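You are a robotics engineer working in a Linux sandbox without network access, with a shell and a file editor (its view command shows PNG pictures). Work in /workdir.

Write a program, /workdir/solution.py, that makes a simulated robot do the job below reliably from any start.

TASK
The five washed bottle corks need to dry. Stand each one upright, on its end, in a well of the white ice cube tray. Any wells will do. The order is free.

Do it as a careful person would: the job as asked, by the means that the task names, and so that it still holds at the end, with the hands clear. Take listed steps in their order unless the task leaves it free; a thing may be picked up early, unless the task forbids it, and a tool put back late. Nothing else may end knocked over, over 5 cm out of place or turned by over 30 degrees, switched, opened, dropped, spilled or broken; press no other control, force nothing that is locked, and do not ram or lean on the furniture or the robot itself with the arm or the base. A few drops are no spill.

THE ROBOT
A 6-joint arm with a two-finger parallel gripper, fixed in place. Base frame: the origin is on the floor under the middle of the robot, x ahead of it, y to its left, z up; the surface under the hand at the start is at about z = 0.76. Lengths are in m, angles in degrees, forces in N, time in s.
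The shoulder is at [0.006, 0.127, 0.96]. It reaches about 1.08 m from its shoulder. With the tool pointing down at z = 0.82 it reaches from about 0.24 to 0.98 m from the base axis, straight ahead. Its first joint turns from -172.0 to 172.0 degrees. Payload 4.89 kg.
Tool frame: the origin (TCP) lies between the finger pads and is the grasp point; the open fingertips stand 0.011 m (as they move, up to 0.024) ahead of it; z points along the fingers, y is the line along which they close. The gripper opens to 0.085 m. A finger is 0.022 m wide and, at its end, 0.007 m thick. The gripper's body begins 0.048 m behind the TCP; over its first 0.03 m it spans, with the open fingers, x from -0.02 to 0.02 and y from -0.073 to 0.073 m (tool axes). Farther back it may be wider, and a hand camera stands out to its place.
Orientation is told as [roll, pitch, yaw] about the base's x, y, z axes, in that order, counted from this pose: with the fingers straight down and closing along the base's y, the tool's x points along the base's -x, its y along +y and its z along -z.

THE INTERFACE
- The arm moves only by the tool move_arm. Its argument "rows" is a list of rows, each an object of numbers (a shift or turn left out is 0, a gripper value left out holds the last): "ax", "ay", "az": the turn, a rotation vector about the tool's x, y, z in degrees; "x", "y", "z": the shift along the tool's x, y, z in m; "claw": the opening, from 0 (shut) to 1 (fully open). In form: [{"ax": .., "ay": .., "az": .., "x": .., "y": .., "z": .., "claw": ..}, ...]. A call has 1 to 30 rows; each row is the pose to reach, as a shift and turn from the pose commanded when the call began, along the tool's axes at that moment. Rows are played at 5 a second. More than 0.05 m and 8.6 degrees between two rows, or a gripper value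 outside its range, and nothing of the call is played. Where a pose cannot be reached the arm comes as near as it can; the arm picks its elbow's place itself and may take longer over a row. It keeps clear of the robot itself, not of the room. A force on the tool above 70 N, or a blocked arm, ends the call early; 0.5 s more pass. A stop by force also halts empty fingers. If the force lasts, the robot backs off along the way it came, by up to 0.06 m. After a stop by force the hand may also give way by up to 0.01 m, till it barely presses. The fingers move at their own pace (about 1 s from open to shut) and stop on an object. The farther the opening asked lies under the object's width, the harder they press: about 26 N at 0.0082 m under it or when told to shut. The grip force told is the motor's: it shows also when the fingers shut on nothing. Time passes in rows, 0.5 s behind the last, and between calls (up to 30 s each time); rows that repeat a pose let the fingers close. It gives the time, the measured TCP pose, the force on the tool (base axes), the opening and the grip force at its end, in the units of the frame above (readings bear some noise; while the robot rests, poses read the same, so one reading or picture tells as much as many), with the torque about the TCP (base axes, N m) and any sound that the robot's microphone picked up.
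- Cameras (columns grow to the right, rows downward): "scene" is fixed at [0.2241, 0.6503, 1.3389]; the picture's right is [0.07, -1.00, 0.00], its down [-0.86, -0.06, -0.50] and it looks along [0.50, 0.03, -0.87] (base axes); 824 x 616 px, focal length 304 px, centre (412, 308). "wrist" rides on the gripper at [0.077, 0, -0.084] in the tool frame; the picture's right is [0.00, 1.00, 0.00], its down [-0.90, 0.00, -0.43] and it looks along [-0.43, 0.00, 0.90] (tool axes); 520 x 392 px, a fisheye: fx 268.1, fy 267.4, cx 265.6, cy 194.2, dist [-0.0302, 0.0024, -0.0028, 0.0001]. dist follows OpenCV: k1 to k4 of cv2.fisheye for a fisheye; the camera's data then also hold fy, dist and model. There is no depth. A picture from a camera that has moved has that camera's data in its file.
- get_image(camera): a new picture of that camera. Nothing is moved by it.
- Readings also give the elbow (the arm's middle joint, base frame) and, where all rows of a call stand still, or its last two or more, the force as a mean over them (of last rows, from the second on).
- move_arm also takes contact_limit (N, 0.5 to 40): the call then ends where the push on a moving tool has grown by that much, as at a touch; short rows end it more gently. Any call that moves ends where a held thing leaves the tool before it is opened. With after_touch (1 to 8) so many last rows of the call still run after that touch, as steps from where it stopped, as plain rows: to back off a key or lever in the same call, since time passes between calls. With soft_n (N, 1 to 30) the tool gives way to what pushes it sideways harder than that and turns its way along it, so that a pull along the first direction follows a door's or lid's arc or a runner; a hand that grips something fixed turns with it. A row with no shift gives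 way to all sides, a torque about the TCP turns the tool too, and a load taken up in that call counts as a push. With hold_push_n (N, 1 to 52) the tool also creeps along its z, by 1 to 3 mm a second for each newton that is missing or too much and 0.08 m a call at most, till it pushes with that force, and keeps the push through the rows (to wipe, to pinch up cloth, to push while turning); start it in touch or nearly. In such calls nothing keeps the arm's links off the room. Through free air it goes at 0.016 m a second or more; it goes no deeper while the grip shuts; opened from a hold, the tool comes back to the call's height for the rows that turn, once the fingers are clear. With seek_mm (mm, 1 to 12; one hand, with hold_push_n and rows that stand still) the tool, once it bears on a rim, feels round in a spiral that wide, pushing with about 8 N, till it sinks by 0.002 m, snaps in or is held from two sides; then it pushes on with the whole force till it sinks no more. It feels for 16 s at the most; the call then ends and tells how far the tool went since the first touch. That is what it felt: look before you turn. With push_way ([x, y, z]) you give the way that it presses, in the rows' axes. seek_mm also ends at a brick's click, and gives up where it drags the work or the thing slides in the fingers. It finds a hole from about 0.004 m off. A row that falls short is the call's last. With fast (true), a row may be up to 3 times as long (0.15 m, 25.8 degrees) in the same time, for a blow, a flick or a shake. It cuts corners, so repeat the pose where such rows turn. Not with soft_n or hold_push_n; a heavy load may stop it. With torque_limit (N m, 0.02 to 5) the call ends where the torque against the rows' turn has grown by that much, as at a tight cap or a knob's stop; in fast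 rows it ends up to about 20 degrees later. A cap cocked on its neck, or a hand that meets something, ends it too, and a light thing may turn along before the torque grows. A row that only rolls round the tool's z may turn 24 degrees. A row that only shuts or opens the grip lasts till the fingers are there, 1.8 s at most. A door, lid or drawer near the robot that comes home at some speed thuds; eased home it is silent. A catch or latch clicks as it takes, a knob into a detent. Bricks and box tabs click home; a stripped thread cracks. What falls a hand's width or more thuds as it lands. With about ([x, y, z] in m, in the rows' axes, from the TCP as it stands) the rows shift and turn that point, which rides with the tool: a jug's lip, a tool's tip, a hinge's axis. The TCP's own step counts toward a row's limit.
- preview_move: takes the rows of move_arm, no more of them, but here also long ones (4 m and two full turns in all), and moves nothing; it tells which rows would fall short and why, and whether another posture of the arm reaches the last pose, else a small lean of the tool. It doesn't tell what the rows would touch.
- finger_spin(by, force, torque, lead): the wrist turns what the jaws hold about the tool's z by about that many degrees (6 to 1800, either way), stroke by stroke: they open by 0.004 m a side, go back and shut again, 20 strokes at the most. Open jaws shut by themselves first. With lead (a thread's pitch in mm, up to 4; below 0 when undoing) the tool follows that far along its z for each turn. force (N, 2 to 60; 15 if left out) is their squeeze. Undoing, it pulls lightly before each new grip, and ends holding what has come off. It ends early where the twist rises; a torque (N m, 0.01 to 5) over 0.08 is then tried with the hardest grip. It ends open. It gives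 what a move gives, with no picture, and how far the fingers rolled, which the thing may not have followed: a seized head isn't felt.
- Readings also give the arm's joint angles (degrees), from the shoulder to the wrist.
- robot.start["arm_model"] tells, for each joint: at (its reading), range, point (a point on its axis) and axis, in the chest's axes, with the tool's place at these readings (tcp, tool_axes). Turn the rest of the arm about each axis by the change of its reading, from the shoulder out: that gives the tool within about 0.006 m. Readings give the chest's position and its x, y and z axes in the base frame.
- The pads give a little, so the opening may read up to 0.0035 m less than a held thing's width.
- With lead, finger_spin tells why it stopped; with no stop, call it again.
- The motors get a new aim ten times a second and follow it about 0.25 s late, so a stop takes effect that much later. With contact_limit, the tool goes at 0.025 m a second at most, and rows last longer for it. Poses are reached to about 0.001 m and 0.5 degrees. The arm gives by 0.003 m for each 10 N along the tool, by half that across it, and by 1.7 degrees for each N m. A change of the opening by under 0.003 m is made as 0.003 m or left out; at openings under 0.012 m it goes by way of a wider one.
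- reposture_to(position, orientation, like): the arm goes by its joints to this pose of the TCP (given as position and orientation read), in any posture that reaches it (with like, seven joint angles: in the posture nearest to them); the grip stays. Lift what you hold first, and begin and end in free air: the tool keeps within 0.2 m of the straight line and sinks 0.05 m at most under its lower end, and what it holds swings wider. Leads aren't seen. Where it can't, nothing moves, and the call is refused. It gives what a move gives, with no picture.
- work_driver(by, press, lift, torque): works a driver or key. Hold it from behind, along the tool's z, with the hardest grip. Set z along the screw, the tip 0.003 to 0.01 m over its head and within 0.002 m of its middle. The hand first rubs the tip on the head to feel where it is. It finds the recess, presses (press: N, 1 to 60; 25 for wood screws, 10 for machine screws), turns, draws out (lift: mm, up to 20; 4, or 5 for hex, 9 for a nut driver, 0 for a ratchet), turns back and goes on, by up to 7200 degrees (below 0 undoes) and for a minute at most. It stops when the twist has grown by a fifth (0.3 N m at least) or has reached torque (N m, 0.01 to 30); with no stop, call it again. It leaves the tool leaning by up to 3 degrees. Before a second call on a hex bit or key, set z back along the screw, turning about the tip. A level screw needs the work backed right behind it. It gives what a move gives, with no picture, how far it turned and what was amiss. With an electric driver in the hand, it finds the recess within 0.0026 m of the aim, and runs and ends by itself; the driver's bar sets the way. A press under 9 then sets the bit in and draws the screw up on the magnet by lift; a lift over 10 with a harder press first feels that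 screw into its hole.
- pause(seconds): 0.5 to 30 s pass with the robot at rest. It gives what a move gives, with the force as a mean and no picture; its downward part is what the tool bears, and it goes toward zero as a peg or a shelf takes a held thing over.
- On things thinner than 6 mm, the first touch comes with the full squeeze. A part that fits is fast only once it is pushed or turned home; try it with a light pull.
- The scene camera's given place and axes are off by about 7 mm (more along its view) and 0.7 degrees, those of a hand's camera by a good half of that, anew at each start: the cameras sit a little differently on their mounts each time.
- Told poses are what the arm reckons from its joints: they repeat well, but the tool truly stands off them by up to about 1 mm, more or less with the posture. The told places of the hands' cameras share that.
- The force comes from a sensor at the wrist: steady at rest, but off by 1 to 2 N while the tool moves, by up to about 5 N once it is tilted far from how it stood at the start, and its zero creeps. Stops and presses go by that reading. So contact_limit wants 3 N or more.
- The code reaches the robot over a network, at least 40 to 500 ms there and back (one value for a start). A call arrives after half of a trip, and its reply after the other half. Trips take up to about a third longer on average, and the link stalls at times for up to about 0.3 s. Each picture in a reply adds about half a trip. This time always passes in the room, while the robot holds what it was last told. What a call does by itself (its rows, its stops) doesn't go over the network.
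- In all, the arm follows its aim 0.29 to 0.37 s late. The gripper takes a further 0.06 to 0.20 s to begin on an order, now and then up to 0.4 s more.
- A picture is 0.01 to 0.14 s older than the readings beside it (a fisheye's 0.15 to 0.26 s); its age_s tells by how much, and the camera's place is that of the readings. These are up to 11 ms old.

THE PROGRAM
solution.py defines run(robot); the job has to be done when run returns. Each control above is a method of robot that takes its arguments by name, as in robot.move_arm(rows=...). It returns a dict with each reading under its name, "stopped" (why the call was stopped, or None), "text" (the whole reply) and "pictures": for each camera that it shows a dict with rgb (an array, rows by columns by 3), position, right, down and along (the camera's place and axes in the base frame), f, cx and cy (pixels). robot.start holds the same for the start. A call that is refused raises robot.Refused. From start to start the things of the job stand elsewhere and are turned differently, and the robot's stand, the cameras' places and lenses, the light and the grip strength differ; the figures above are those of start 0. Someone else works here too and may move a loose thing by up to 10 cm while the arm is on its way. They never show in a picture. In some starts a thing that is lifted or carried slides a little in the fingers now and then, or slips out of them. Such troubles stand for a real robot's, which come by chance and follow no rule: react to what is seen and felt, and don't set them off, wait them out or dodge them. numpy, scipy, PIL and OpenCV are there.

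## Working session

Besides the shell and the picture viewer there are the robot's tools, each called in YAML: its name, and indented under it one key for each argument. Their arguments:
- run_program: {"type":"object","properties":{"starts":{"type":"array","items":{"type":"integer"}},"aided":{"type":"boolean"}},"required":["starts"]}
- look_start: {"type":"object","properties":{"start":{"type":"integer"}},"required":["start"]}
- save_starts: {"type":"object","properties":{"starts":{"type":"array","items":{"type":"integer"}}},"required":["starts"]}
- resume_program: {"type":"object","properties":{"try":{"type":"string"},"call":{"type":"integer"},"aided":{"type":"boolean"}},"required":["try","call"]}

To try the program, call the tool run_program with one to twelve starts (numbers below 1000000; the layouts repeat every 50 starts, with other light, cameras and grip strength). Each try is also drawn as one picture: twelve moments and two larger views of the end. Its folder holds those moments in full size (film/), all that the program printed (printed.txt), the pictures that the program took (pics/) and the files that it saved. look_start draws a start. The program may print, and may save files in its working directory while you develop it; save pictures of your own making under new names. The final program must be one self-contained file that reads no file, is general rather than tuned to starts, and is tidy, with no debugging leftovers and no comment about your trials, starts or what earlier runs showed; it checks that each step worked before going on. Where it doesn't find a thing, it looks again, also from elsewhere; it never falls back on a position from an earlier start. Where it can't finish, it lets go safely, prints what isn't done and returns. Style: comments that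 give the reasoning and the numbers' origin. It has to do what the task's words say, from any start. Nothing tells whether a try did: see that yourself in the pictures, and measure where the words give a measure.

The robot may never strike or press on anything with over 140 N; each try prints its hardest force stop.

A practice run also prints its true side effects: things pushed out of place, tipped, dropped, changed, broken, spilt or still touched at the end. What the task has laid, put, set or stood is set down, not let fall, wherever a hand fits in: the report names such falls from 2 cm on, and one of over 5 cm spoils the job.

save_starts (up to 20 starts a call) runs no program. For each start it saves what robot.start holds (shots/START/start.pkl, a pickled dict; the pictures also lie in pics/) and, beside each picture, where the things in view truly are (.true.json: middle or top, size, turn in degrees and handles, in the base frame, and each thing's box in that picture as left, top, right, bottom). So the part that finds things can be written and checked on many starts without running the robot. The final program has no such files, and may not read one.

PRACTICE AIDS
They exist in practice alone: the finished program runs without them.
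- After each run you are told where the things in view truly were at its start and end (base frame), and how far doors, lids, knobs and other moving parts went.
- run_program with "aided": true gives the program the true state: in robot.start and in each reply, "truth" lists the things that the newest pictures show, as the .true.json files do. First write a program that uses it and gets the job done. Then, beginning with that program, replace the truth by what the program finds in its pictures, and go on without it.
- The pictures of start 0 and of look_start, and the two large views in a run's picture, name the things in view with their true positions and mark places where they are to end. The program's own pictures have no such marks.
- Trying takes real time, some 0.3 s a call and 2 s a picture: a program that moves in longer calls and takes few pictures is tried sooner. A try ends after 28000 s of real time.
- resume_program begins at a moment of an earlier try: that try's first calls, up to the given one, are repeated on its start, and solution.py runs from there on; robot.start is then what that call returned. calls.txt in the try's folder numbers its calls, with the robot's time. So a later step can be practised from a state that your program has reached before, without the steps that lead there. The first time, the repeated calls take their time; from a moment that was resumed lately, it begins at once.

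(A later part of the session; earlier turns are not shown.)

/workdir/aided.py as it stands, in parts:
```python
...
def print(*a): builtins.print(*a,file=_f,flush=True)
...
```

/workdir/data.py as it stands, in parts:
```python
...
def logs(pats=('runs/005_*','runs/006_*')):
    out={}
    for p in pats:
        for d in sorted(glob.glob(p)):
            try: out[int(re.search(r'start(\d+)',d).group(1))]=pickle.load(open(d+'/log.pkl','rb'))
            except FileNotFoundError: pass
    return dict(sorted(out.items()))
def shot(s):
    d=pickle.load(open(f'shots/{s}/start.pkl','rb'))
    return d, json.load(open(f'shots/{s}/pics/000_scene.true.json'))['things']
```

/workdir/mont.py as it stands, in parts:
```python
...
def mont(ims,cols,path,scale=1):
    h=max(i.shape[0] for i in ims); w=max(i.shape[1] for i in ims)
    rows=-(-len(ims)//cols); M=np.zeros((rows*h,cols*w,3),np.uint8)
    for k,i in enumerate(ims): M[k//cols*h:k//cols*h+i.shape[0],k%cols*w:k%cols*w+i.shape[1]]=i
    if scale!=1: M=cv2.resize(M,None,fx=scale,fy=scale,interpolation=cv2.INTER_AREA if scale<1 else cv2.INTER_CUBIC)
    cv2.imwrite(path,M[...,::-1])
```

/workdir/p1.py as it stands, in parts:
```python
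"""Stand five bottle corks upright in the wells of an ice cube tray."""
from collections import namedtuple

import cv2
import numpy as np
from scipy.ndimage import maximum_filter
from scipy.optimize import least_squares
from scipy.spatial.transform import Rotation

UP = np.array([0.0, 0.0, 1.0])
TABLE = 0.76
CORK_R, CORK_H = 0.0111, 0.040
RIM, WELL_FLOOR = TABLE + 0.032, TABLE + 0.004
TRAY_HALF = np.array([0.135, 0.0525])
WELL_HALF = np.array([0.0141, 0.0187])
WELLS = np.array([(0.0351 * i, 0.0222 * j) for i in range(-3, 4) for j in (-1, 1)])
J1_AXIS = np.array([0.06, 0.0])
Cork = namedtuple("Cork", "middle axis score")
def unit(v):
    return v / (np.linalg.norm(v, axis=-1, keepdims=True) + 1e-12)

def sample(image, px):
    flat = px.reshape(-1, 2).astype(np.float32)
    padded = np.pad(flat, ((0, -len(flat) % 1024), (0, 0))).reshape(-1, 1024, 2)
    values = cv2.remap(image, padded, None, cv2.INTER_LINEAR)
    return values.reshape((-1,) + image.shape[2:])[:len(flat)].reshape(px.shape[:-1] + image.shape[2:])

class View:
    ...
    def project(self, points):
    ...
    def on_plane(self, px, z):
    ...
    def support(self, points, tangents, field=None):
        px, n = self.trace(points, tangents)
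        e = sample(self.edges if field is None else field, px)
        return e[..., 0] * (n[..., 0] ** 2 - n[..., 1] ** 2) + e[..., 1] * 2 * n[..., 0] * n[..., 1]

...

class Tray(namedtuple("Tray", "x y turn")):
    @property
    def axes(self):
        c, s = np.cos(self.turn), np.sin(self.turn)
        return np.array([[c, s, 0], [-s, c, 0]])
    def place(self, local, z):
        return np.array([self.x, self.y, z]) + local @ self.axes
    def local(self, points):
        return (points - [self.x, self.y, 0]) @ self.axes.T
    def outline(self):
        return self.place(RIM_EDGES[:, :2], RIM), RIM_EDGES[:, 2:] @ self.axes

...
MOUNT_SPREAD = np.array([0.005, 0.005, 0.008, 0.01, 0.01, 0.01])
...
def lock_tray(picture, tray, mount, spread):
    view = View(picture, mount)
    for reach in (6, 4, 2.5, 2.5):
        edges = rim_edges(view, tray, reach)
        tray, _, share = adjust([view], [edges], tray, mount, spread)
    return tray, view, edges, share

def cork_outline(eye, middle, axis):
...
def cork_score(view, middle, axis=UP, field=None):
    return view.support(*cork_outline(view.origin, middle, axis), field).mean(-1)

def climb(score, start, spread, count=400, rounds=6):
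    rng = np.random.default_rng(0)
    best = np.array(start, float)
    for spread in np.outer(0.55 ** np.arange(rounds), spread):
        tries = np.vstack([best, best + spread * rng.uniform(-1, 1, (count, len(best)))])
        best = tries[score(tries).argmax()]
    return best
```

```bash
cd /workdir && cat > u3.py <<'EOF'
import time,pickle,sys
from p1 import *; from data import *; from mont import *
M=pickle.load(open('my/mounts.pkl','rb'))
out=[];ims=[]
def ax(p): return np.stack([np.sin(p),0*p,np.cos(p)],-1)
for s,L in logs().items():
    for i,(tag,c,T,r) in enumerate(L):
        if tag not in('over','held') or r['gripper_width']<.015: continue
        v=View(c,M[s]); K=[k for k in T if k['name']=='cork']
        R=Rotation.from_euler('xyz',r['orientation'],degrees=True).as_matrix()@np.diag([-1,1,-1])
        p=np.array(r['position']); k=min(K,key=lambda k:np.linalg.norm(k['centre']-p)); kc=np.array(k['centre'])
        y=R[:,1]; f=unit(np.cross(y,UP)); F=np.array([f,y,UP])
        for m,(sp,w) in enumerate(((0,0),(.25,0),(.25,.15))):
            x0=np.r_[F@(kc-p),0]+[.001,0,.004,0]
            def sc(x): return cork_score(v,p+x[...,:3]@F,ax(x[...,3])@F)-w*abs(x[...,3])
            b=climb(sc,x0,[.008,.002,.01,sp],count=800)
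            foot=b[:3]-ax(b[3])*.02-(F@(kc-p)-[0,0,.02])
            out.append((m,tag=='over',*(foot*1e3),np.degrees(b[3]),sc(b),s,i,k['tilt']))
        if tag=='over' and len(ims)<24 and i%3==0:
            im=cv2.resize(c['rgb'][170:290,205:325],None,fx=3,fy=3,interpolation=cv2.INTER_CUBIC)
            for q in v.project(cork_outline(v.origin,p+b[:3]@F,ax(b[3])@F)[0]): cv2.circle(im,tuple(np.rint((q-[205,170]+.5)*3-.5).astype(int)),2,(0,255,0),-1)
            ims.append(im)
o=np.array(out)
for m in range(3):
  for ov in (0,1):
    f=o[(o[:,0]==m)&(o[:,1]==ov)]
    print(m,ov,len(f),'mean',f[:,2:6].mean(0).round(2),'sd',f[:,2:6].std(0).round(2),'max',abs(f[:,2:6]).max(0).round(1),'score',np.percentile(f[:,6],[0,5,50]).round(2),f[:,9].max())
mont(ims[:15],5,'my/a.png')
EOF
python u3.py
```

```text
0 0 85 mean [ 2.55 -0.14 -3.68  0.  ] sd [2.18 0.93 3.02 0.  ] max [6.3 2.5 9.6 0. ] score [0.56 0.62 0.72] 1.0
0 1 84 mean [ 4.33 -0.17 -6.31  0.  ] sd [2.28 0.95 3.05 0.  ] max [ 9.8  2.2 14.6  0. ] score [0.66 0.69 0.77] 1.0
1 0 85 mean [ 2.41 -0.13 -4.76  1.47] sd [2.29 0.97 3.96 2.82] max [ 6.3  2.4 12.3  8.9] score [0.6  0.64 0.75] 1.0
1 1 84 mean [ 3.57 -0.2  -7.37  2.61] sd [2.34 0.99 3.39 1.74] max [ 6.9  2.3 13.   8.8] score [0.66 0.71 0.81] 1.0
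2 0 85 mean [ 2.23 -0.13 -4.19  1.19] sd [2.49 0.97 4.28 2.35] max [ 6.5  2.4 14.5  8.8] score [0.57 0.63 0.74] 1.0
2 1 84 mean [ 3.62 -0.19 -7.1   2.19] sd [2.19 0.92 3.27 1.28] max [ 7.3  2.  12.6  4.7] score [0.66 0.7  0.8 ] 1.0
```

View /workdir/my/a.png

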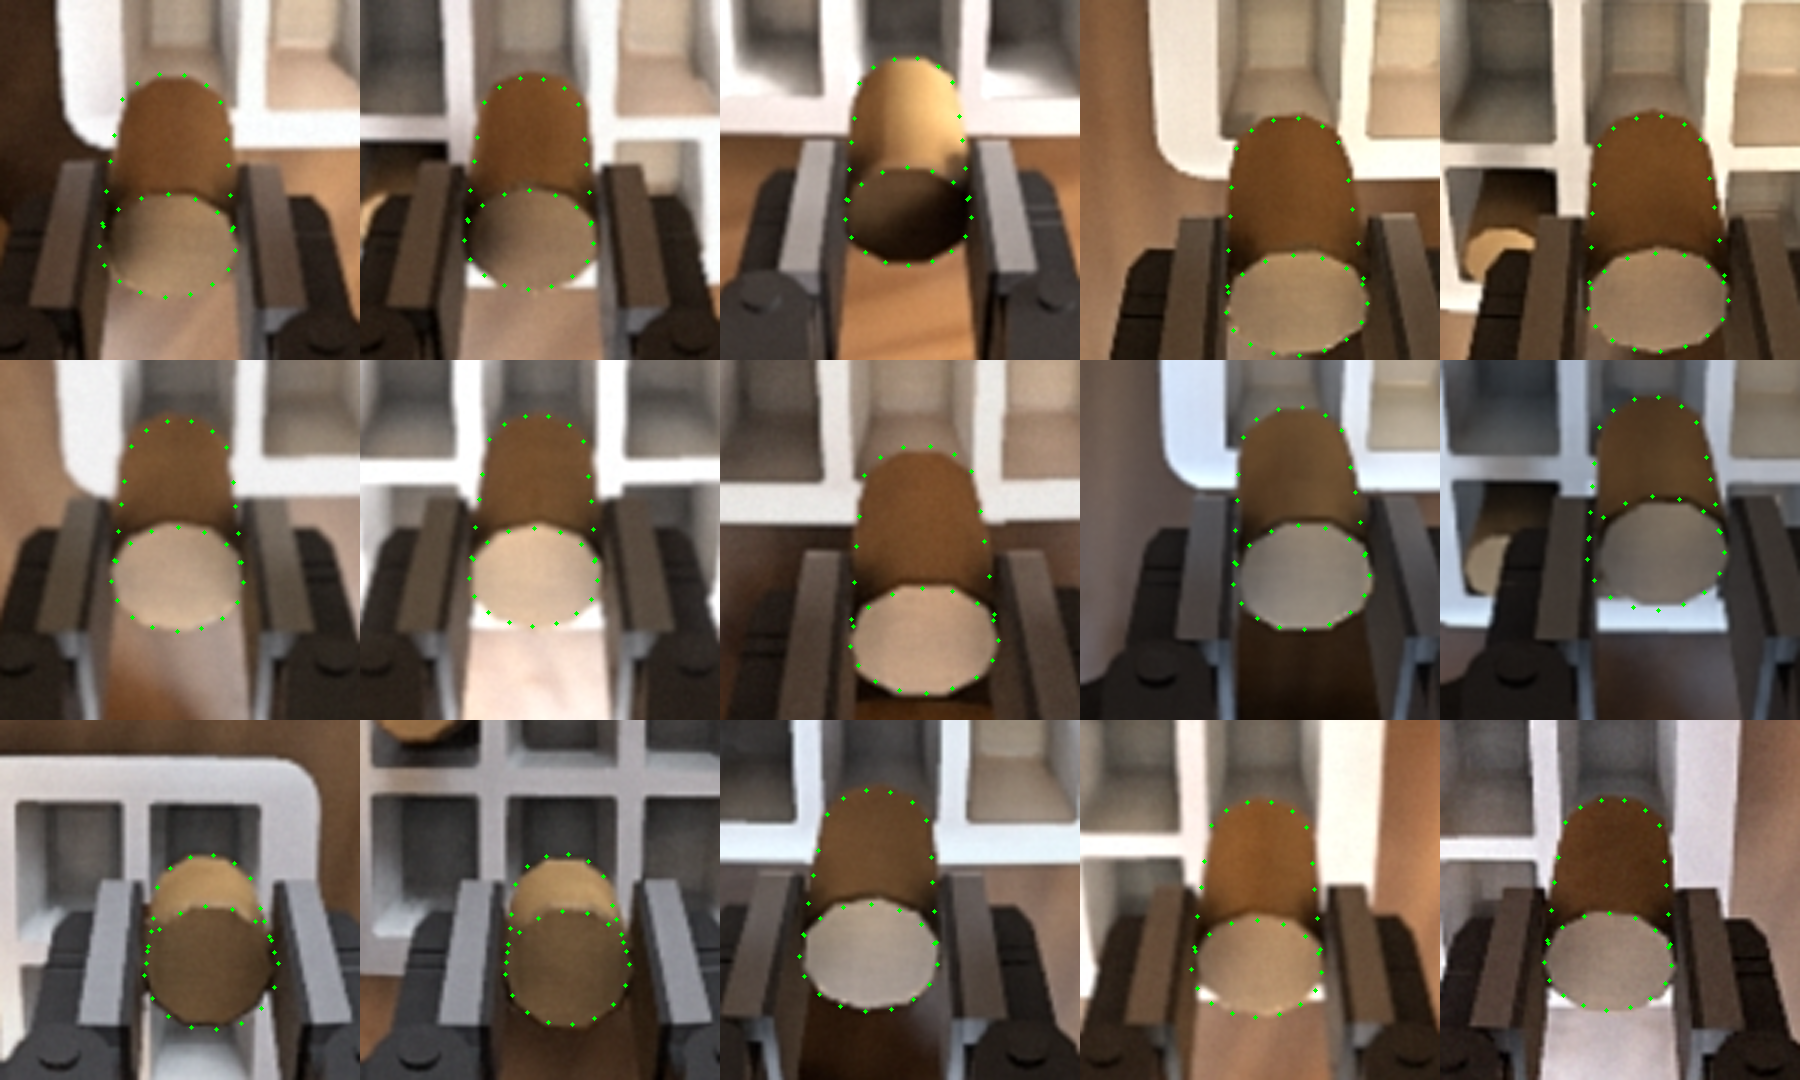

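```bash
cd /workdir && cat > u4.py <<'EOF'
import time,pickle,sys
import p1
from p1 import *; from data import *; from mont import *
M=pickle.load(open('my/mounts.pkl','rb'))
D={'look':[], 'over':[], 'held':[]}
for s,L in logs().items():
    for i,(tag,c,T,r) in enumerate(L):
        if tag not in D or i%3 or r['gripper_width']<.015: continue
        v=View(c,M[s]); K=[np.array(k['centre']) for k in T if k['name']=='cork']
        R=Rotation.from_euler('xyz',r['orientation'],degrees=True).as_matrix()@np.diag([-1,1,-1])
        tip=np.array(r['position'])+.024*R[:,2]
        k=min(K,key=lambda k:np.linalg.norm((k-tip)[:2]))
        if np.linalg.norm((k-tip)[:2])>.02: continue
        D[tag].append((v,k))
print(T[0])
for rr,hh in [(r,h) for r in(.0102,.0105,.0108,.0111) for h in (.038,.039,.040,.041)]:
    p1.CORK_R=rr;p1.CORK_H=hh
    print(rr,hh,[ (t,np.mean([cork_score(v,climb(lambda x:cork_score(v,x),k,[.003,.003,0],100,4)) for v,k in d]).round(3)) for t,d in D.items()])
EOF
python u4.py; grep -n "in hand" runs/006_start6/trace.txt | head -20
```

```text
{'name': 'cork', 'centre': [0.714, -0.559, 0.851], 'size': [0.023, 0.022, 0.04], 'yaw': 30.0, 'tilt': 0, 'foot_top_z': [0.83, 0.871]}
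0.0102 0.038 [('look', np.float64(0.752)), ('over', np.float64(0.769)), ('held', np.float64(0.696))]
0.0102 0.039 [('look', np.float64(0.768)), ('over', np.float64(0.782)), ('held', np.float64(0.714))]
0.0102 0.04 [('look', np.float64(0.782)), ('over', np.float64(0.787)), ('held', np.float64(0.722))]
0.0102 0.041 [('look', np.float64(0.791)), ('over', np.float64(0.788)), ('held', np.float64(0.725))]
0.0105 0.038 [('look', np.float64(0.788)), ('over', np.float64(0.77)), ('held', np.float64(0.716))]
0.0105 0.039 [('look', np.float64(0.803)), ('over', np.float64(0.777)), ('held', np.float64(0.725))]
0.0105 0.04 [('look', np.float64(0.813)), ('over', np.float64(0.779)), ('held', np.float64(0.729))]
0.0105 0.041 [('look', np.float64(0.819)), ('over', np.float64(0.776)), ('held', np.float64(0.727))]
0.0108 0.038 [('look', np.float64(0.814)), ('over', np.float64(0.753)), ('held', np.float64(0.715))]
0.0108 0.039 [('look', np.float64(0.822)), ('over', np.float64(0.755)), ('held', np.float64(0.719))]
0.0108 0.04 [('look', np.float64(0.827)), ('over', np.float64(0.752)), ('held', np.float64(0.715))]
0.0108 0.041 [('look', np.float64(0.826)), ('over', np.float64(0.747)), ('held', np.float64(0.704))]
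0.0111 0.038 [('look', np.float64(0.817)), ('over', np.float64(0.732)), ('held', np.float64(0.697))]
0.0111 0.039 [('look', np.float64(0.82)), ('over', np.float64(0.732)), ('held', np.float64(0.696))]
0.0111 0.04 [('look', np.float64(0.818)), ('over', np.float64(0.728)), ('held', np.float64(0.686))]
0.0111 0.041 [('look', np.float64(0.811)), ('over', np.float64(0.72)), ('held', np.float64(0.67))]
16:   in hand [ 0.3  0.8 33.8] 0 [0.408, 0.486, 0.851]
18:   in hand [-0.3 -0.1 34.3] 0 [0.51, 0.632, 0.849]
20:   in hand [ 0.3 -0.2 34.6] 1 [0.511, 0.631, 0.82]
22:   in hand [ 0.5  0.6 33.9] 0 [0.51, 0.631, 0.784]
31:   in hand [ 0.5  0.3 33.8] 0 [0.588, 0.518, 0.85]
33:   in hand [ 0.4 -0.3 33.8] 0 [0.3, 0.617, 0.851]
35:   in hand [-0.1 -0.2 33.4] 0 [0.301, 0.617, 0.82]
37:   in hand [ 0.3 -0.3 33.9] 0 [0.301, 0.616, 0.784]
46:   in hand [-0.1  0.  33.5] 0 [0.474, 0.385, 0.851]
48:   in hand [ 0.3 -0.1 33.7] 0 [0.408, 0.579, 0.851]
50:   in hand [-0.5 -0.2 34.1] 0 [0.409, 0.58, 0.82]
52:   in hand [-0.6 -0.  33.9] 0 [0.409, 0.58, 0.784]
61:   in hand [ 0.6  0.7 37.4] 1 [0.667, 0.521, 0.847]
63:   in hand [ 0.3  0.  40.9] 0 [0.478, 0.584, 0.842]
65:   in hand [ 0.3  0.1 40.3] 0 [0.478, 0.584, 0.814]
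67:   in hand [ 0.2  0.1 40.1] 0 [0.479, 0.585, 0.784]
76:   in hand [ 0.3 -0.6 33.5] 1 [0.67, 0.39, 0.851]
78:   in hand [-0.1  0.2 33.4] 0 [0.339, 0.576, 0.851]
80:   in hand [ 0.2  0.2 33.6] 0 [0.338, 0.575, 0.821]
82:   in hand [-0.1  0.5 33.9] 0 [0.338, 0.575, 0.784]
```

```bash
cd /workdir && sed -i 's/CORK_R, CORK_H = 0.0111/CORK_R, CORK_H = 0.0109/' p1.py && cat > u5.py <<'EOF'
import time,pickle,sys
from p1 import *; from data import *; from mont import *
M=pickle.load(open('my/mounts.pkl','rb'))
LL={**logs(),**{100+s:L for s,L in logs(('runs/007_*',)).items()}}
out=[]
g=np.stack(np.meshgrid(np.linspace(-.8,.8,7),np.linspace(-.8,.8,9)),-1).reshape(-1,2)*WELL_HALF
for s,L in LL.items():
    for i,(tag,c,T,r) in enumerate(L):
        if tag not in('placed','lying','calib') or (s<100 and i%3): continue
        t=[k for k in T if 'tray' in k['name']]
        if not t: continue
        t=t[0]; tray=Tray(*t['centre'][:2],np.radians(t['yaw']))
        tray,v,e,sh=lock_tray(c,tray,M[s],MOUNT_SPREAD/100)
        K=[k for k in T if k['name']=='cork']
        for w in WELLS:
            m=tray.place(w,WELL_FLOOR+.02); uv=v.project(m+[0,0,.02])
            if not(30<uv[1]<195 and 80<uv[0]<440): continue
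            k=min(K,key=lambda k:np.linalg.norm(k['centre']-m)); d=np.linalg.norm(k['centre']-m)
            st=0 if d>.018 else 1 if k['tilt']<8 else 2
            def sc(x):
                p,tn=cork_outline(v.origin,x,UP); return v.support(p[...,:16,:],tn[...,:16,:]).mean(-1)
            b=climb(sc,m,[.003,.003,0],100,4)
            tint=sample(v.tint,v.project(tray.place(w+g,RIM))).sum(-1)
            rim=np.median(sample(v.tint,v.project(tray.place(np.c_[np.linspace(-.12,.12,25),np.zeros(25)],RIM))).sum(-1))
            top=sample(v.tint,v.project(b+[0,0,.02])).sum()
            out.append((st,sc(b),np.percentile(tint,80)-rim,top-rim,np.linalg.norm(b-m)*1e3,s,i,*uv))
o=np.array(out); np.set_printoptions(suppress=True,linewidth=150)
for st in range(3):
  for ov in(0,1):
    f=o[(o[:,0]==st)&((o[:,5]==129)==ov)]; print('state',st,'over',ov,len(f))
    for j,n in((1,'U'),(2,'tint80'),(3,'top'),(4,'off')): print('  ',n,np.percentile(f[:,j],[0,1,5,50,95,99,100]).round(2))
f=o[o[:,0]==0]; print(f[np.argsort(-f[:,1])[:6]].round(2)); print(f[np.argsort(-f[:,2])[:6]].round(2))
f=o[o[:,0]==1]; print(f[np.argsort(f[:,1])[:6]].round(2))
EOF
python u5.py
```

```text
state 0 over 0 511
   U [-0.09  0.01  0.07  0.31  0.55  0.62  0.7 ]
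   tint80 [-0.1  -0.05  0.03  0.19  0.31  0.36  0.56]
   top [-0.16 -0.1  -0.05  0.12  0.29  0.33  0.37]
   off [0.1  0.59 1.13 4.04 6.32 6.88 7.24]
state 0 over 1 90
   U [-0.03 -0.01  0.01  0.18  0.45  0.47  0.48]
   tint80 [-0.02 -0.02 -0.01  0.02  0.13  0.16  0.18]
   top [-0.08 -0.07 -0.04  0.    0.13  0.19  0.19]
   off [0.55 0.88 1.72 4.23 6.56 7.04 7.41]
state 1 over 0 43
   U [0.77 0.78 0.81 0.89 0.93 0.94 0.94]
   tint80 [0.41 0.43 0.46 0.58 0.73 0.77 0.79]
   top [0.36 0.37 0.39 0.55 0.68 0.73 0.76]
   off [0.08 0.21 0.4  1.34 2.66 4.53 4.65]
state 1 over 1 0
numpy/_core/fromnumeric.py:3860: RuntimeWarning: Mean of empty slice.
  return _methods._mean(a, axis=axis, dtype=dtype,
numpy/_core/_methods.py:144: RuntimeWarning: invalid value encountered in scalar divide
  ret = ret.dtype.type(ret / rcount)
Traceback (most recent call last):
  File "/workdir/u5.py", line 31, in <module>
    for j,n in((1,'U'),(2,'tint80'),(3,'top'),(4,'off')): print('  ',n,np.percentile(f[:,j],[0,1,5,50,95,99,100]).round(2))
                                                                       ~~~~~~~~~~~~~^^^^^^^^^^^^^^^^^^^^^^^^^^^^^
IndexError: index -1 is out of bounds for axis 0 with size 0
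```

```bash
cd /workdir && cat >> p1.py <<'EOF'

def search_corks(view, axes, z, least, far):
    rows, cols = view.blue.shape
    px = np.stack(np.meshgrid(np.arange(4, cols - 4, 2.0), np.arange(4, rows - 4, 2.0)), -1)
    points = view.on_plane(px, z)
    radius = np.linalg.norm(points[..., :2] - J1_AXIS, axis=-1)
    inside = (radius > 0.2) & (radius < 1.15) & (np.linalg.norm(points - view.origin, axis=-1) < far)
    scores = np.zeros((len(axes),) + inside.shape)
    for score, axis in zip(scores, axes):
        score[inside] = cork_score(view, points[inside], axis)
    top = scores.max(0)
    found = []
    for i, j in np.argwhere((top == maximum_filter(top, 7)) & (top > 0.6 * least)):
        axis = axes[scores[:, i, j].argmax()]
        step = 1.5 * np.linalg.norm(points[i, j] - view.origin) / view.focal[0]
        middle = climb(lambda m: cork_score(view, m, axis), points[i, j], [step, step, 0], 30, 3)
        found.append(Cork(middle, axis, cork_score(view, middle, axis)))
    return sorted((c for c in found if c.score > least), key=lambda c: -c.score)
EOF
cat > u6.py <<'EOF'
import time,pickle,sys
from p1 import *; from data import *; from mont import *
for s in range(40):
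    d,T=shot(s); v=View(d['pictures']['scene']); t0=time.time()
    F=search_corks(v,[UP],.78,.3,1.5)
    K=[np.array(k['centre']) for k in T if k['name']=='cork']
    t=[k for k in T if 'tray' in k['name']][0]; tray=Tray(*t['centre'][:2],np.radians(t['yaw']))
    F=[f for f in F if not (abs(tray.local(f.middle))<TRAY_HALF+.015).all()]
    tr=[min(np.linalg.norm(f.middle-k) for k in K)<.05 for f in F]
    print(s,len(K),' '.join(('[%.2f]' if a else '%.2f')%f.score for f,a in list(zip(F,tr))[:10]),'%.1fs'%(time.time()-t0))
EOF
python u6.py
```

```text
0 5 [0.78] [0.77] [0.74] [0.74] [0.60] 0.53 0.50 0.44 0.44 0.42 1.1s
1 5 [0.74] [0.72] [0.68] [0.62] [0.60] 0.53 0.48 0.47 0.46 0.46 1.0s
2 5 [0.73] [0.73] [0.72] [0.66] [0.64] 0.51 0.50 0.50 0.50 0.49 1.3s
3 5 [0.83] [0.76] [0.73] [0.72] [0.69] 0.64 0.60 0.52 0.49 0.48 0.8s
4 5 [0.86] [0.81] [0.80] [0.66] 0.56 [0.54] 0.52 0.51 0.49 0.48 1.6s
5 5 [0.69] [0.62] [0.57] [0.54] [0.53] 0.50 0.50 0.49 0.49 0.48 0.7s
6 5 [0.79] [0.75] [0.71] [0.68] [0.65] 0.61 0.54 0.50 0.48 0.48 1.1s
7 5 [0.67] [0.66] [0.63] [0.62] [0.58] 0.49 0.49 0.46 0.45 0.45 0.7s
8 5 [0.88] [0.82] [0.55] [0.54] [0.54] 0.53 0.50 0.49 0.49 0.48 1.2s
9 5 [0.75] [0.62] [0.57] [0.56] 0.54 0.51 0.49 0.49 0.47 0.47 0.5s
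10 5 [0.79] [0.73] [0.67] 0.67 [0.66] [0.63] 0.60 0.59 0.56 0.55 1.0s
11 5 [0.69] [0.60] [0.57] 0.53 0.48 0.44 0.43 0.42 0.42 0.41 0.7s
12 5 [0.73] [0.70] [0.65] [0.56] [0.54] 0.50 0.49 0.48 0.47 0.46 1.2s
13 5 [0.69] [0.69] [0.58] 0.54 0.53 0.50 [0.49] 0.49 0.49 [0.48] 1.0s
14 5 [0.73] [0.69] [0.60] 0.59 [0.57] 0.57 0.56 0.54 [0.53] 0.53 1.0s
15 5 [0.82] [0.79] [0.69] [0.62] [0.54] 0.52 0.47 0.46 0.45 0.45 0.5s
16 5 [0.73] [0.61] [0.60] [0.58] 0.54 0.51 0.47 0.46 0.46 0.46 1.0s
17 5 [0.85] [0.71] [0.64] 0.58 [0.56] 0.56 0.56 0.53 0.52 0.52 1.2s
18 5 [0.75] [0.62] [0.62] [0.61] [0.60] 0.59 0.57 0.54 0.53 0.50 1.0s
19 5 0.67 0.64 [0.59] 0.54 0.52 0.50 0.47 0.46 0.46 0.45 0.7s
20 5 [0.83] [0.80] [0.76] [0.71] [0.61] 0.49 0.45 0.45 0.45 0.45 1.0s
21 5 [0.85] [0.78] [0.70] 0.67 [0.63] [0.53] 0.52 0.49 0.49 0.45 1.1s
22 5 [0.79] [0.72] [0.72] [0.64] [0.60] [0.53] 0.49 0.48 0.47 0.47 0.9s
23 5 [0.82] [0.70] [0.66] [0.58] [0.50] 0.48 0.48 0.47 0.47 0.44 0.7s
24 5 [0.66] [0.66] [0.63] [0.62] [0.52] 0.49 0.47 0.46 0.45 0.43 0.5s
25 5 [0.77] [0.56] [0.53] [0.52] 0.50 [0.49] 0.48 0.47 0.44 0.44 0.6s
26 5 [0.86] [0.70] [0.69] 0.59 [0.59] [0.54] 0.53 0.50 0.48 0.46 1.0s
27 5 [0.69] [0.62] [0.60] [0.57] [0.57] 0.56 0.51 0.49 0.49 0.48 0.8s
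28 5 [0.67] [0.61] [0.55] [0.54] 0.53 0.52 [0.51] 0.48 0.46 0.46 0.7s
29 5 [0.79] [0.68] [0.59] [0.57] [0.52] 0.47 0.46 0.45 0.44 0.40 1.0s
30 5 [0.81] [0.77] [0.69] [0.68] [0.64] 0.49 0.48 0.46 0.45 0.44 1.0s
31 5 [0.78] [0.76] [0.72] [0.68] [0.54] 0.51 0.50 0.49 0.47 0.47 0.9s
32 5 [0.79] [0.77] [0.75] [0.63] [0.51] 0.43 0.43 0.42 0.42 0.42 0.8s
33 5 [0.77] [0.74] 0.65 [0.63] [0.58] [0.57] 0.56 0.50 0.49 0.48 1.0s
34 5 [0.76] [0.71] [0.60] [0.49] 0.49 [0.47] 0.45 0.44 0.44 0.43 0.4s
35 5 [0.72] [0.68] [0.64] [0.60] 0.47 0.45 0.43 0.43 0.43 0.42 0.4s
36 5 [0.77] 0.68 [0.63] [0.61] 0.60 0.55 0.54 0.51 0.49 0.46 0.9s
37 5 [0.72] [0.68] [0.60] [0.57] [0.55] 0.53 0.52 0.50 0.48 0.48 0.7s
38 5 [0.74] [0.72] [0.54] 0.50 [0.49] [0.45] 0.44 0.44 0.42 0.41 0.5s
39 5 [0.81] [0.76] [0.76] [0.65] [0.54] 0.44 0.43 0.41 0.40 0.40 0.9s
```

```bash
cd /workdir && cat > main.py <<'EOF'
"""Stand five bottle corks upright in the wells of an ice cube tray.

The tray's grid of wells serves as a target to calibrate the hand camera.  Corks are found by
matching the outline of a cylinder to the edges in the pictures, since their colour is too near
that of wood.  Each is taken by its top centimetre, so that the fingers stay above the tray's rim,
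and is lowered until it is felt to stand on the floor of a well.

Lengths are in metres; the hand's angles are in degrees, those of the image geometry in radians.
"""
from collections import namedtuple

import cv2
import numpy as np
from scipy.ndimage import maximum_filter
from scipy.optimize import least_squares
from scipy.spatial.transform import Rotation

# ---- The things, by their measured sizes ----------------------------------------------------------
UP = np.array([0.0, 0.0, 1.0])
TABLE = 0.76
CORKS = 5
CORK_R, CORK_H = 0.0109, 0.040
RIM, WELL_FLOOR = TABLE + 0.032, TABLE + 0.004
TRAY_HALF = np.array([0.135, 0.0525])
WELL_HALF = np.array([0.0141, 0.0187])  # of a well's mouth, along and across the tray
WELLS = np.array([(0.0351 * i, 0.0222 * j) for i in range(-3, 4) for j in (-1, 1)])

# ---- The hand -------------------------------------------------------------------------------------
J1_AXIS = np.array([0.06, 0.0])  # where the first joint's axis stands, from the arm model
FINGER_TIP, FINGER_HALF, FINGER_THICK = 0.024, 0.011, 0.007  # tips: ahead of the TCP when near shut
WIDE, APPROACH, RELEASE = 0.085, 0.040, 0.033  # openings: to look, round a cork, to let go
GRIP_DEPTH = 0.0105  # a cork stands 12 mm proud of the rim; this leaves the fingers 1.5 mm above it
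CARRY = TABLE + 0.062  # foot of a carried cork: clear of standing ones even if it slides by 1 cm
LOOK_HEIGHT = 0.99  # TCP height for searching: above tableware and chair backs

# How well an outline has to match (1 is perfect).  Corks reach 0.65 to 0.9, wood grain about 0.4.
HINT, MATCH = 0.48, 0.55

Pose = namedtuple("Pose", "point yaw lean")  # the TCP; a lean above 0 puts the camera on top
Hold = namedtuple("Hold", "offset lean")  # a cork's middle in the tool frame; the lean that stands it up
Cork = namedtuple("Cork", "middle axis freedom score")
# What can vary in a cork's pose: x, y, z and its axis sideways and up.
STANDING, LYING, ANYHOW = np.array([[1, 1, 0, 0, 0], [1, 1, 0, 1, 0], [1, 1, 1, 1, 1]])


class Setback(Exception):
    """A step did not work out; the job goes on from a fresh look."""


def unit(v):
    return v / (np.linalg.norm(v, axis=-1, keepdims=True) + 1e-12)


def wrap(angle, period=360):
    return (angle + period / 2) % period - period / 2


def apart(a, b):
    """Distance seen from above."""
    return np.linalg.norm(a[..., :2] - b[..., :2], axis=-1)


def at_height(point, z):
    return np.array([point[0], point[1], z])


def climb(score, start, spread, count=300, rounds=6):
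    """Maximise a score by trying random points in a shrinking box round the best one so far."""
    rng = np.random.default_rng(0)
    best = np.array(start, float)
    for box in np.outer(0.55 ** np.arange(rounds), spread):
        tries = np.vstack([best, best + box * rng.uniform(-1, 1, (count, len(best)))])
        best = tries[score(tries).argmax()]
    return best


# ---- Pictures -------------------------------------------------------------------------------------
def sample(image, px):
    """Bilinear look-up of any array of pixels (cv2.remap wants them as a picture of limited size)."""
    flat = px.reshape(-1, 2).astype(np.float32)
    padded = np.pad(flat, ((0, 1024 - len(flat) % 1024), (0, 0))).reshape(-1, 1024, 2)
    values = cv2.remap(image, padded, None, cv2.INTER_LINEAR).reshape((-1,) + image.shape[2:])
    return values[:len(flat)].reshape(px.shape[:-1] + image.shape[2:])


class View:
    """A picture with its camera.  The mount corrects the told camera: a shift and a turn in its axes."""

    def __init__(self, picture, mount=np.zeros(6)):
        self.picture = picture
        self.fisheye = picture.get("model") == "fisheye"
        self.focal = np.array([picture["f"], picture.get("fy", picture["f"])])
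        self.centre = np.array([picture["cx"], picture["cy"]])
        self.remount(mount)
        # In logarithms, edges and tints are the same in light and in shade.
        red, green, self.blue = np.log(np.moveaxis(picture["rgb"], 2, 0).astype(np.float32) + 10)
        light = cv2.GaussianBlur((red + green + self.blue) / 3, (0, 0), 0.8)
        tints = cv2.GaussianBlur(np.dstack([red - green, green - self.blue]), (0, 0), 1.2)
        self.warmth = tints.sum(2)
        # Edge directions as doubled angles, of length 1 where the slope is well over the grain's.
        gy, gx = np.gradient(np.dstack([light, 2 * tints]), axis=(0, 1))
        xx, xy, yy = (gx * gx).sum(2), (gx * gy).sum(2), (gy * gy).sum(2)
        self.edges = np.dstack([xx - yy, 2 * xy]) / (xx + yy + 0.02 ** 2)[..., None]
        # White stands out from wood most in blue, which is also the last colour to burn out.
        self.slope = np.dstack(np.gradient(cv2.GaussianBlur(self.blue, (0, 0), 0.8))[::-1])

    def remount(self, mount):
        told = np.array([self.picture[k] for k in ("right", "down", "along")])
        self.mount = mount
        self.origin = np.array(self.picture["position"]) + mount[:3] @ told
        self.axes = Rotation.from_rotvec(mount[3:]).as_matrix() @ told

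    def _distortion(self, angle):
        return np.polyval([*self.picture["dist"][::-1], 1], np.minimum(angle * angle, 2))

    def project(self, points):
        q = (points - self.origin) @ self.axes.T
        if self.fisheye:
            r = np.hypot(q[..., 0], q[..., 1]) + 1e-9
            angle = np.arctan2(r, q[..., 2])
            scale = angle * self._distortion(angle) / r
        else:
            scale = 1 / np.maximum(q[..., 2], 1e-3)
        return self.centre + self.focal * q[..., :2] * scale[..., None]

    def on_plane(self, px, z):
        """Where the pixels' rays meet the level z."""
        q = (px - self.centre) / self.focal
        ray = np.concatenate([q, np.ones_like(q[..., :1])], -1)
        if self.fisheye:
            angle = r = np.linalg.norm(q, axis=-1, keepdims=True) + 1e-9
            for _ in range(4):
                angle = r / self._distortion(angle)
            ray = np.concatenate([q / r * np.sin(angle), np.cos(angle)], -1) @ self.axes
        else:
            ray = ray @ self.axes
        return self.origin + ray * (z - self.origin[2]) / np.minimum(ray[..., 2:], -1e-3)

    def seen_at(self, points, z):
        """Where the lines of sight to the points cross the level z."""
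        return self.origin + (points - self.origin) * (z - self.origin[2]) / (points[..., 2:] - self.origin[2])

    def shows(self, points):
        """Whether the points are well inside the picture and, in the hand camera's, above the fingers."""
        col, row = np.moveaxis(self.project(points), -1, 0)
        rows, cols = self.blue.shape
        if self.fisheye:
            return (row > 15) & (row < self.centre[1] + 20) & (abs(col - self.centre[0]) < 0.37 * cols)
        return (row > 5) & (row < rows - 5) & (col > 5) & (col < cols - 5)

    def trace(self, points, tangents):
        """The pixels of points on a curve, and the curve's normals in the picture."""
        px = self.project(points)
        along = unit(self.project(points + 1e-3 * tangents) - px)
        return px, np.stack([along[..., 1], -along[..., 0]], -1)

    def support(self, points, tangents):
        """For points on a curve: 1 where an edge runs along it, -1 across it, 0 where there is none."""
        px, n = self.trace(points, tangents)
        edge = sample(self.edges, px)
        return edge[..., 0] * (n[..., 0] ** 2 - n[..., 1] ** 2) + edge[..., 1] * 2 * n[..., 0] * n[..., 1]


# ---- Seeing the tray ------------------------------------------------------------------------------
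def rectangle(centre, half, counts, sense):
    """Points with tangents round a rectangle, short of its rounded corners."""
    along_x, along_y = (np.linspace(-1, 1, 2 * n + 1)[1::2] * (h - 0.003) for n, h in zip(counts, half))
    rows = [(t, s * half[1], s * sense, 0) for s in (-1, 1) for t in along_x]
    rows += [(s * half[0], t, 0, -s * sense) for s in (-1, 1) for t in along_y]
    return np.array(rows) + [*centre, 0, 0]


# All edges of the rim, each running with the white on its left.
RIM_EDGES = np.vstack([rectangle(well, WELL_HALF, (3, 4), 1) for well in WELLS]
                      + [rectangle((0, 0), TRAY_HALF, (18, 5), -1)])
# How far the hand camera may sit off its told place and axes, and how far once it is calibrated.
LOOSE_MOUNT = np.array([0.005, 0.005, 0.008, 0.01, 0.01, 0.01])
KNOWN_MOUNT = LOOSE_MOUNT / 100


class Tray(namedtuple("Tray", "x y turn")):
    @property
    def middle(self):
        return np.array([self.x, self.y, RIM])

    @property
    def axes(self):
        c, s = np.cos(self.turn), np.sin(self.turn)
        return np.array([[c, s, 0], [-s, c, 0]])

    def place(self, local, z):
        return np.array([self.x, self.y, z]) + local @ self.axes

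    def local(self, points):
        return (points - self.middle) @ self.axes.T

    def covers(self, points, margin=0.0):
        return (abs(self.local(points)) < TRAY_HALF + margin).all(-1)

    def outline(self):
        return self.place(RIM_EDGES[:, :2], RIM), RIM_EDGES[:, 2:] @ self.axes


def search_tray(view, centre, half, cell):
    """The best match (score, tray) of the rim's pattern within half of centre, on a plan of the view."""
    margin = int(0.15 / cell)
    steps = cell * np.arange(-int(half / cell) - margin, int(half / cell) + margin + 1)
    xs, ys = np.meshgrid(centre[0] + steps, centre[1] + steps)
    plan = sample(view.blue, view.project(np.dstack([xs, ys, np.full_like(xs, RIM)])))
    slope = np.dstack(np.gradient(cv2.GaussianBlur(plan, (0, 0), 0.8))[::-1])
    slope /= np.sqrt((slope ** 2).sum(2, keepdims=True) + 0.03 ** 2)
    matches = []
    for turn in np.radians(np.arange(0, 180, 3)):
        points, tangents = Tray(0, 0, turn).outline()
        cells = np.rint(points[:, :2] / cell).astype(int) + margin
        pattern = np.zeros((2 * margin + 1, 2 * margin + 1, 2), np.float32)
        np.add.at(pattern, (cells[:, 1], cells[:, 0]), np.c_[-tangents[:, 1], tangents[:, 0]] / len(points))
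        _, score, _, (i, j) = cv2.minMaxLoc(cv2.matchTemplate(slope, pattern, cv2.TM_CCORR))
        matches.append((score, Tray(xs[0, i + margin], ys[j + margin, 0], turn)))
    return max(matches)


def rim_edges(view, tray, reach):
    """Which of the rim's points have an edge within reach pixels; these edges' pixels and normals."""
    px, normals = view.trace(*tray.outline())
    offsets = np.arange(-reach, reach + 0.01, 0.25)
    slope = (sample(view.slope, px[:, None] + offsets[:, None] * normals[:, None]) * normals[:, None]).sum(-1)
    at, peak = offsets[slope.argmax(1)], slope.max(1)
    weight = np.clip(slope - 0.6 * peak[:, None], 0, None) * (abs(offsets - at[:, None]) < 2)
    shift = (weight * offsets).sum(1) / (weight.sum(1) + 1e-9)
    found = (peak > 0.015) & (abs(at) < reach)
    return found, (px + shift[:, None] * normals)[found], normals[found]


def adjust(views, edges, tray, looseness):
    """Fit the tray and the views' common mount to the edges; also gives each view's share that fits."""
    mount = views[0].mount

    def misfits(x):
        points, _ = Tray(*x[:3]).outline()
        for view, (found, px, normals) in zip(views, edges):
            view.remount(x[3:9])
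            yield ((view.project(points[found]) - px) * normals).sum(1) - x[9]  # x[9]: white blooms

    x = least_squares(lambda x: np.concatenate([*misfits(x), (x[3:9] - mount) / looseness, x[9:]]),
                      np.r_[tray, mount, 0], loss="soft_l1", f_scale=0.5, x_scale=[0.001] * 9 + [1]).x
    return Tray(*x[:3]), np.array([(abs(misfit) < 1).sum() / len(RIM_EDGES) for misfit in misfits(x)])


def lock_tray(view, tray, looseness):
    """Draw a roughly placed tray onto its edges: the tray, the edges and the share of them that fits."""
    for reach in (6, 4, 2.5, 2.5):
        edges = rim_edges(view, tray, reach)
        tray, (share,) = adjust([view], [edges], tray, looseness)
    return tray, edges, share


# ---- Seeing corks ---------------------------------------------------------------------------------
# A cylinder's outline, by angle from the side facing the eye and by height: the near end's whole
# circle (16 points), the visible arc of the far end (6) and both flanks (8).
_ANGLE = np.r_[np.arange(16) * np.pi / 8, np.linspace(-1.1, 1.1, 6), np.repeat([-np.pi / 2, np.pi / 2], 4)]
_HEIGHT = np.r_[np.full(16, 0.5), np.full(6, -0.5), np.tile([-0.35, -0.12, 0.12, 0.35], 2)]
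CORK_POINTS = np.c_[CORK_R * np.cos(_ANGLE), CORK_R * np.sin(_ANGLE), CORK_H * _HEIGHT]
CORK_TANGENTS = np.where(abs(_HEIGHT[:, None]) == 0.5, np.c_[-np.sin(_ANGLE), np.cos(_ANGLE), 0 * _ANGLE], UP)


def cork_score(view, middle, axis, tray=None):
    """How well corks in these poses match the view; with a tray, by what its rim leaves visible."""
    sight = view.origin - middle
    axis = axis * np.where((sight * axis).sum(-1, keepdims=True) < 0, -1, 1)
    side = unit(np.cross(axis, sight))
    frame = np.stack([np.cross(side, axis), side, axis], -2)
    points = middle[..., None, :] + CORK_POINTS @ frame
    support = view.support(points, CORK_TANGENTS @ frame)
    if tray is None:
        return support.mean(-1)
    well = WELLS[np.linalg.norm(tray.local(middle)[..., None, :] - WELLS, axis=-1).argmin(-1)][..., None, :]
    above = points[..., 2] > RIM
    visible = above | (abs(tray.local(view.seen_at(points, RIM)) - well) < WELL_HALF).all(-1)
    in_wall = ~above & (abs(tray.local(points) - well) > WELL_HALF + 0.002).any(-1)
    return ((support * visible).sum(-1) - in_wall.sum(-1)) / np.maximum(visible.sum(-1), 18)


def refit(views, cork, reach, swing=0.2, tray=None, count=300):
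    """The pose near a cork's that matches all the views best; its score is that of the worst view."""
    sideways = unit(np.cross(cork.axis, UP + [1e-6, 0, 0]))
    swings = np.array([sideways, np.cross(sideways, cork.axis)])

    def scores(x):
        return [cork_score(view, x[..., :3], unit(cork.axis + x[..., 3:] @ swings), tray) for view in views]

    x = climb(lambda x: sum(scores(x)), np.r_[cork.middle, 0, 0], cork.freedom * ([reach] * 3 + [swing] * 2), count)
    return Cork(x[:3], unit(cork.axis + x[3:] @ swings), cork.freedom, min(scores(x)))


def search_corks(view, tray, freedom):
    """All that look like standing, or lying, corks on the table beside the tray; the best first."""
    if freedom is STANDING:
        z, axes = TABLE + CORK_H / 2, [UP]
    else:
        z, axes = TABLE + CORK_R, [np.array([np.cos(a), np.sin(a), 0]) for a in np.arange(12) * np.pi / 12]
    rows, cols = view.blue.shape
    points = view.on_plane(np.stack(np.meshgrid(np.arange(0.0, cols, 2), np.arange(0.0, rows, 2)), -1), z)
    radius = apart(points, J1_AXIS)
    wanted = view.shows(points) & (radius > 0.22) & (radius < 1.15)
    wanted &= ~tray.covers(points, 0.005) & ~tray.covers(view.seen_at(points, RIM))
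    scores = np.zeros((len(axes),) + wanted.shape)
    for score, axis in zip(scores, axes):
        score[wanted] = cork_score(view, points[wanted], axis)
    top = scores.max(0)
    found = []
    for i, j in np.argwhere((top == maximum_filter(top, 7)) & (top > 0.7 * HINT)):
        pixel = np.linalg.norm(points[i, j] - view.origin) / view.focal[0]
        found.append(refit([view], Cork(points[i, j], axes[scores[:, i, j].argmax()], freedom, 0), 2 * pixel, count=25))
    return distinct([cork for cork in found if cork.score > HINT])


def distinct(corks):
    """Of poses too near each other to be different corks, the best matching; the best first."""
    kept = []
    for cork in sorted(corks, key=lambda cork: -cork.score):
        if all(apart(cork.middle, other.middle) > 2 * CORK_R for other in kept):
            kept.append(cork)
    return kept


def warmth_in_well(view, tray, well):
    """How much browner than the rim a well looks: over 0.4 with a cork in it, under 0.35 without."""
    mouth = WELLS[well] + WELL_HALF * np.mgrid[-0.8:0.8:7j, -0.8:0.8:9j].reshape(2, -1).T
    spine = np.c_[np.linspace(-0.12, 0.12, 25), np.zeros(25)]
    inside, rim = (sample(view.warmth, view.project(tray.place(part, RIM))) for part in (mouth, spine))
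    return np.percentile(inside, 80) - np.median(rim)


def standing_in_well(views, tray, well):
    """The best match of an upright cork in the well; the well's floor leaves it 3 mm of play."""
    return refit(views, Cork(tray.place(WELLS[well], WELL_FLOOR + CORK_H / 2), UP, STANDING, 0), 0.002, tray=tray)


def anyhow_at_well(views, tray, well):
    """The best match of a cork that leans in the well or rests on the rim round it."""
    rng = np.random.default_rng(0)
    middles = tray.place(WELLS[well], RIM + 0.006) + rng.uniform(-1, 1, (40000, 3)) * [0.02, 0.02, 0.015]
    axes = unit(rng.normal(size=middles.shape) + UP)
    best = np.argsort(-sum(cork_score(view, middles, axes, tray) for view in views))[:20]
    return distinct([refit(views, Cork(middles[i], axes[i], ANYHOW, 0), 0.003, tray=tray) for i in best])[0]
EOF
cat > u7.py <<'EOF'
import time,pickle,sys
from main import *; from data import *; from mont import *
M=pickle.load(open('my/mounts.pkl','rb'))
LL={100+s:L for s,L in logs(('runs/007_*',)).items()}
for s in (112,136,122,129):
    L=[l for l in LL[s] if l[0]=='lying']
    for g in range(0,len(L),3):
        T=L[g][2]; t=[k for k in T if 'tray' in k['name']]
        if not t: t=[k for k in LL[s][0][2] if 'tray' in k['name']]
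        t=t[0]; tray=Tray(*t['centre'][:2],np.radians(t['yaw']))
        V=[View(l[1],M[s]) for l in L[g:g+3]]
        print(s,g,[l[3]['position'][2] for l in L[g:g+3]],[(k['centre'],k['tilt']) for k in T if k['name']=='cork' and k['tilt']>5])
        if s in(112,136):
            for v in V[:2]:
                t0=time.time(); F=search_corks(v,tray,LYING)
                print('   ',[(f.middle[:2].round(3).tolist(),round(f.score,2),round(refit([V[2],v],f,.003).score,2)) for f in F[:5]],len(F),'%.1f'%(time.time()-t0))
        else:
            tray,_,sh=lock_tray(V[1],tray,KNOWN_MOUNT)
            for w in range(14):
                m=tray.place(WELLS[w],RIM); VV=[v for v in V[1:] if v.shows(m)]
                if len(VV)<2: continue
                wm=[round(float(warmth_in_well(v,tray,w)),2) for v in VV]
                if max(wm)>.25:
                    t0=time.time(); a=anyhow_at_well(VV,tray,w); u=standing_in_well(VV,tray,w)
                    print('   ',w,wm,'U %.2f'%u.score,'A %.2f'%a.score,a.middle.round(3),np.degrees(np.arccos(abs(a.axis[2]))).round(),(tray.axes@a.axis).round(2),'%.1f'%(time.time()-t0))
EOF
python u7.py 2>&1 | sed 's/np.float64//g'
```

```text
112 0 [1.0002, 0.8902, 0.89] [([0.658, 0.46, 0.771], 90), ([0.404, 0.643, 0.784], 180)]
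    [([0.658, 0.46], (0.76), (0.75)), ([0.661, 0.437], (0.55), (0.49)), ([0.638, 0.483], (0.53), (0.29)), ([0.612, 0.487], (0.48), (0.09))] 4 1.1
    [([0.659, 0.459], (0.79), (0.76)), ([0.613, 0.26], (0.52), (0.0)), ([0.681, 0.52], (0.48), (0.25))] 3 1.1
112 3 [0.9996, 0.8904, 0.89] [([0.658, 0.46, 0.771], 90), ([0.404, 0.643, 0.784], 180)]
    [([0.119, 0.632], (0.64), (-0.06)), ([0.456, 0.534], (0.62), (0.47)), ([0.406, 0.547], (0.6), (0.44)), ([0.351, 0.562], (0.6), (0.46)), ([0.247, 0.589], (0.6), (0.53))] 10 0.8
    [([0.426, 0.838], (0.54), (0.08))] 1 0.6
136 0 [0.9993, 0.8906, 0.8898] [([0.441, 0.673, 0.771], 90)]
    [([0.439, 0.673], (0.67), (0.63)), ([0.455, 0.627], (0.63), (0.59)), ([0.432, 0.633], (0.61), (0.56)), ([0.511, 0.616], (0.59), (0.53)), ([0.372, 0.788], (0.59), (0.32))] 20 1.0
    [([0.442, 0.674], (0.84), (0.73)), ([0.373, 0.792], (0.62), (0.19)), ([0.39, 0.735], (0.56), (-0.02)), ([0.462, 0.728], (0.54), (0.06)), ([0.335, 0.78], (0.53), (0.02))] 10 0.8
122 0 [0.9992, 0.8902, 0.8902] [([0.472, 0.669, 0.787], 24), ([0.527, 0.496, 0.786], 40)]
    0 [0.19, 0.3] U 0.02 A 0.48 [0.423 0.646 0.815] 62.0 [-0.88 -0.  ] 1.2
    1 [0.61, 0.77] U 0.12 A 0.81 [0.472 0.669 0.785] 23.0 [-0.39  0.07] 1.3
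    2 [0.12, 0.27] U -0.00 A 0.44 [0.432 0.623 0.796] 63.0 [0.09 0.89] 1.2
    6 [-0.05, 0.56] U -0.08 A 0.51 [0.458 0.559 0.809] 71.0 [-0.17  0.93] 1.1
    7 [0.49, 0.23] U 0.01 A 0.74 [0.482 0.573 0.813] 5.0 [ 0.03 -0.08] 1.2
122 3 [0.9997, 0.8902, 0.8896] [([0.472, 0.669, 0.787], 24), ([0.527, 0.496, 0.786], 40)]
    10 [0.22, 0.26] U 0.06 A 0.68 [0.479 0.487 0.784] 89.0 [-0.01  1.  ] 1.1
    11 [0.59, 0.61] U 0.25 A 0.76 [0.526 0.497 0.787] 40.0 [-0.05  0.64] 1.2
129 0 [0.9997, 0.8894, 0.8899] [([0.348, 0.602, 0.784], 180), ([0.453, 0.614, 0.786], 43), ([0.533, 0.571, 0.787], 39)]
129 3 [1.0001, 0.8906, 0.8899] [([0.348, 0.602, 0.784], 180), ([0.453, 0.614, 0.786], 43), ([0.533, 0.571, 0.787], 39)]
    9 [0.57, 0.64] U 0.31 A 0.48 [0.454 0.614 0.788] 42.0 [-0.09  0.67] 1.2
129 6 [1.0005, 0.8895, 0.8901] [([0.348, 0.602, 0.784], 180), ([0.453, 0.614, 0.786], 43), ([0.533, 0.571, 0.787], 39)]
    12 [0.43, 0.52] U 0.32 A 0.78 [0.533 0.572 0.786] 41.0 [ 0.44 -0.48] 1.3
```

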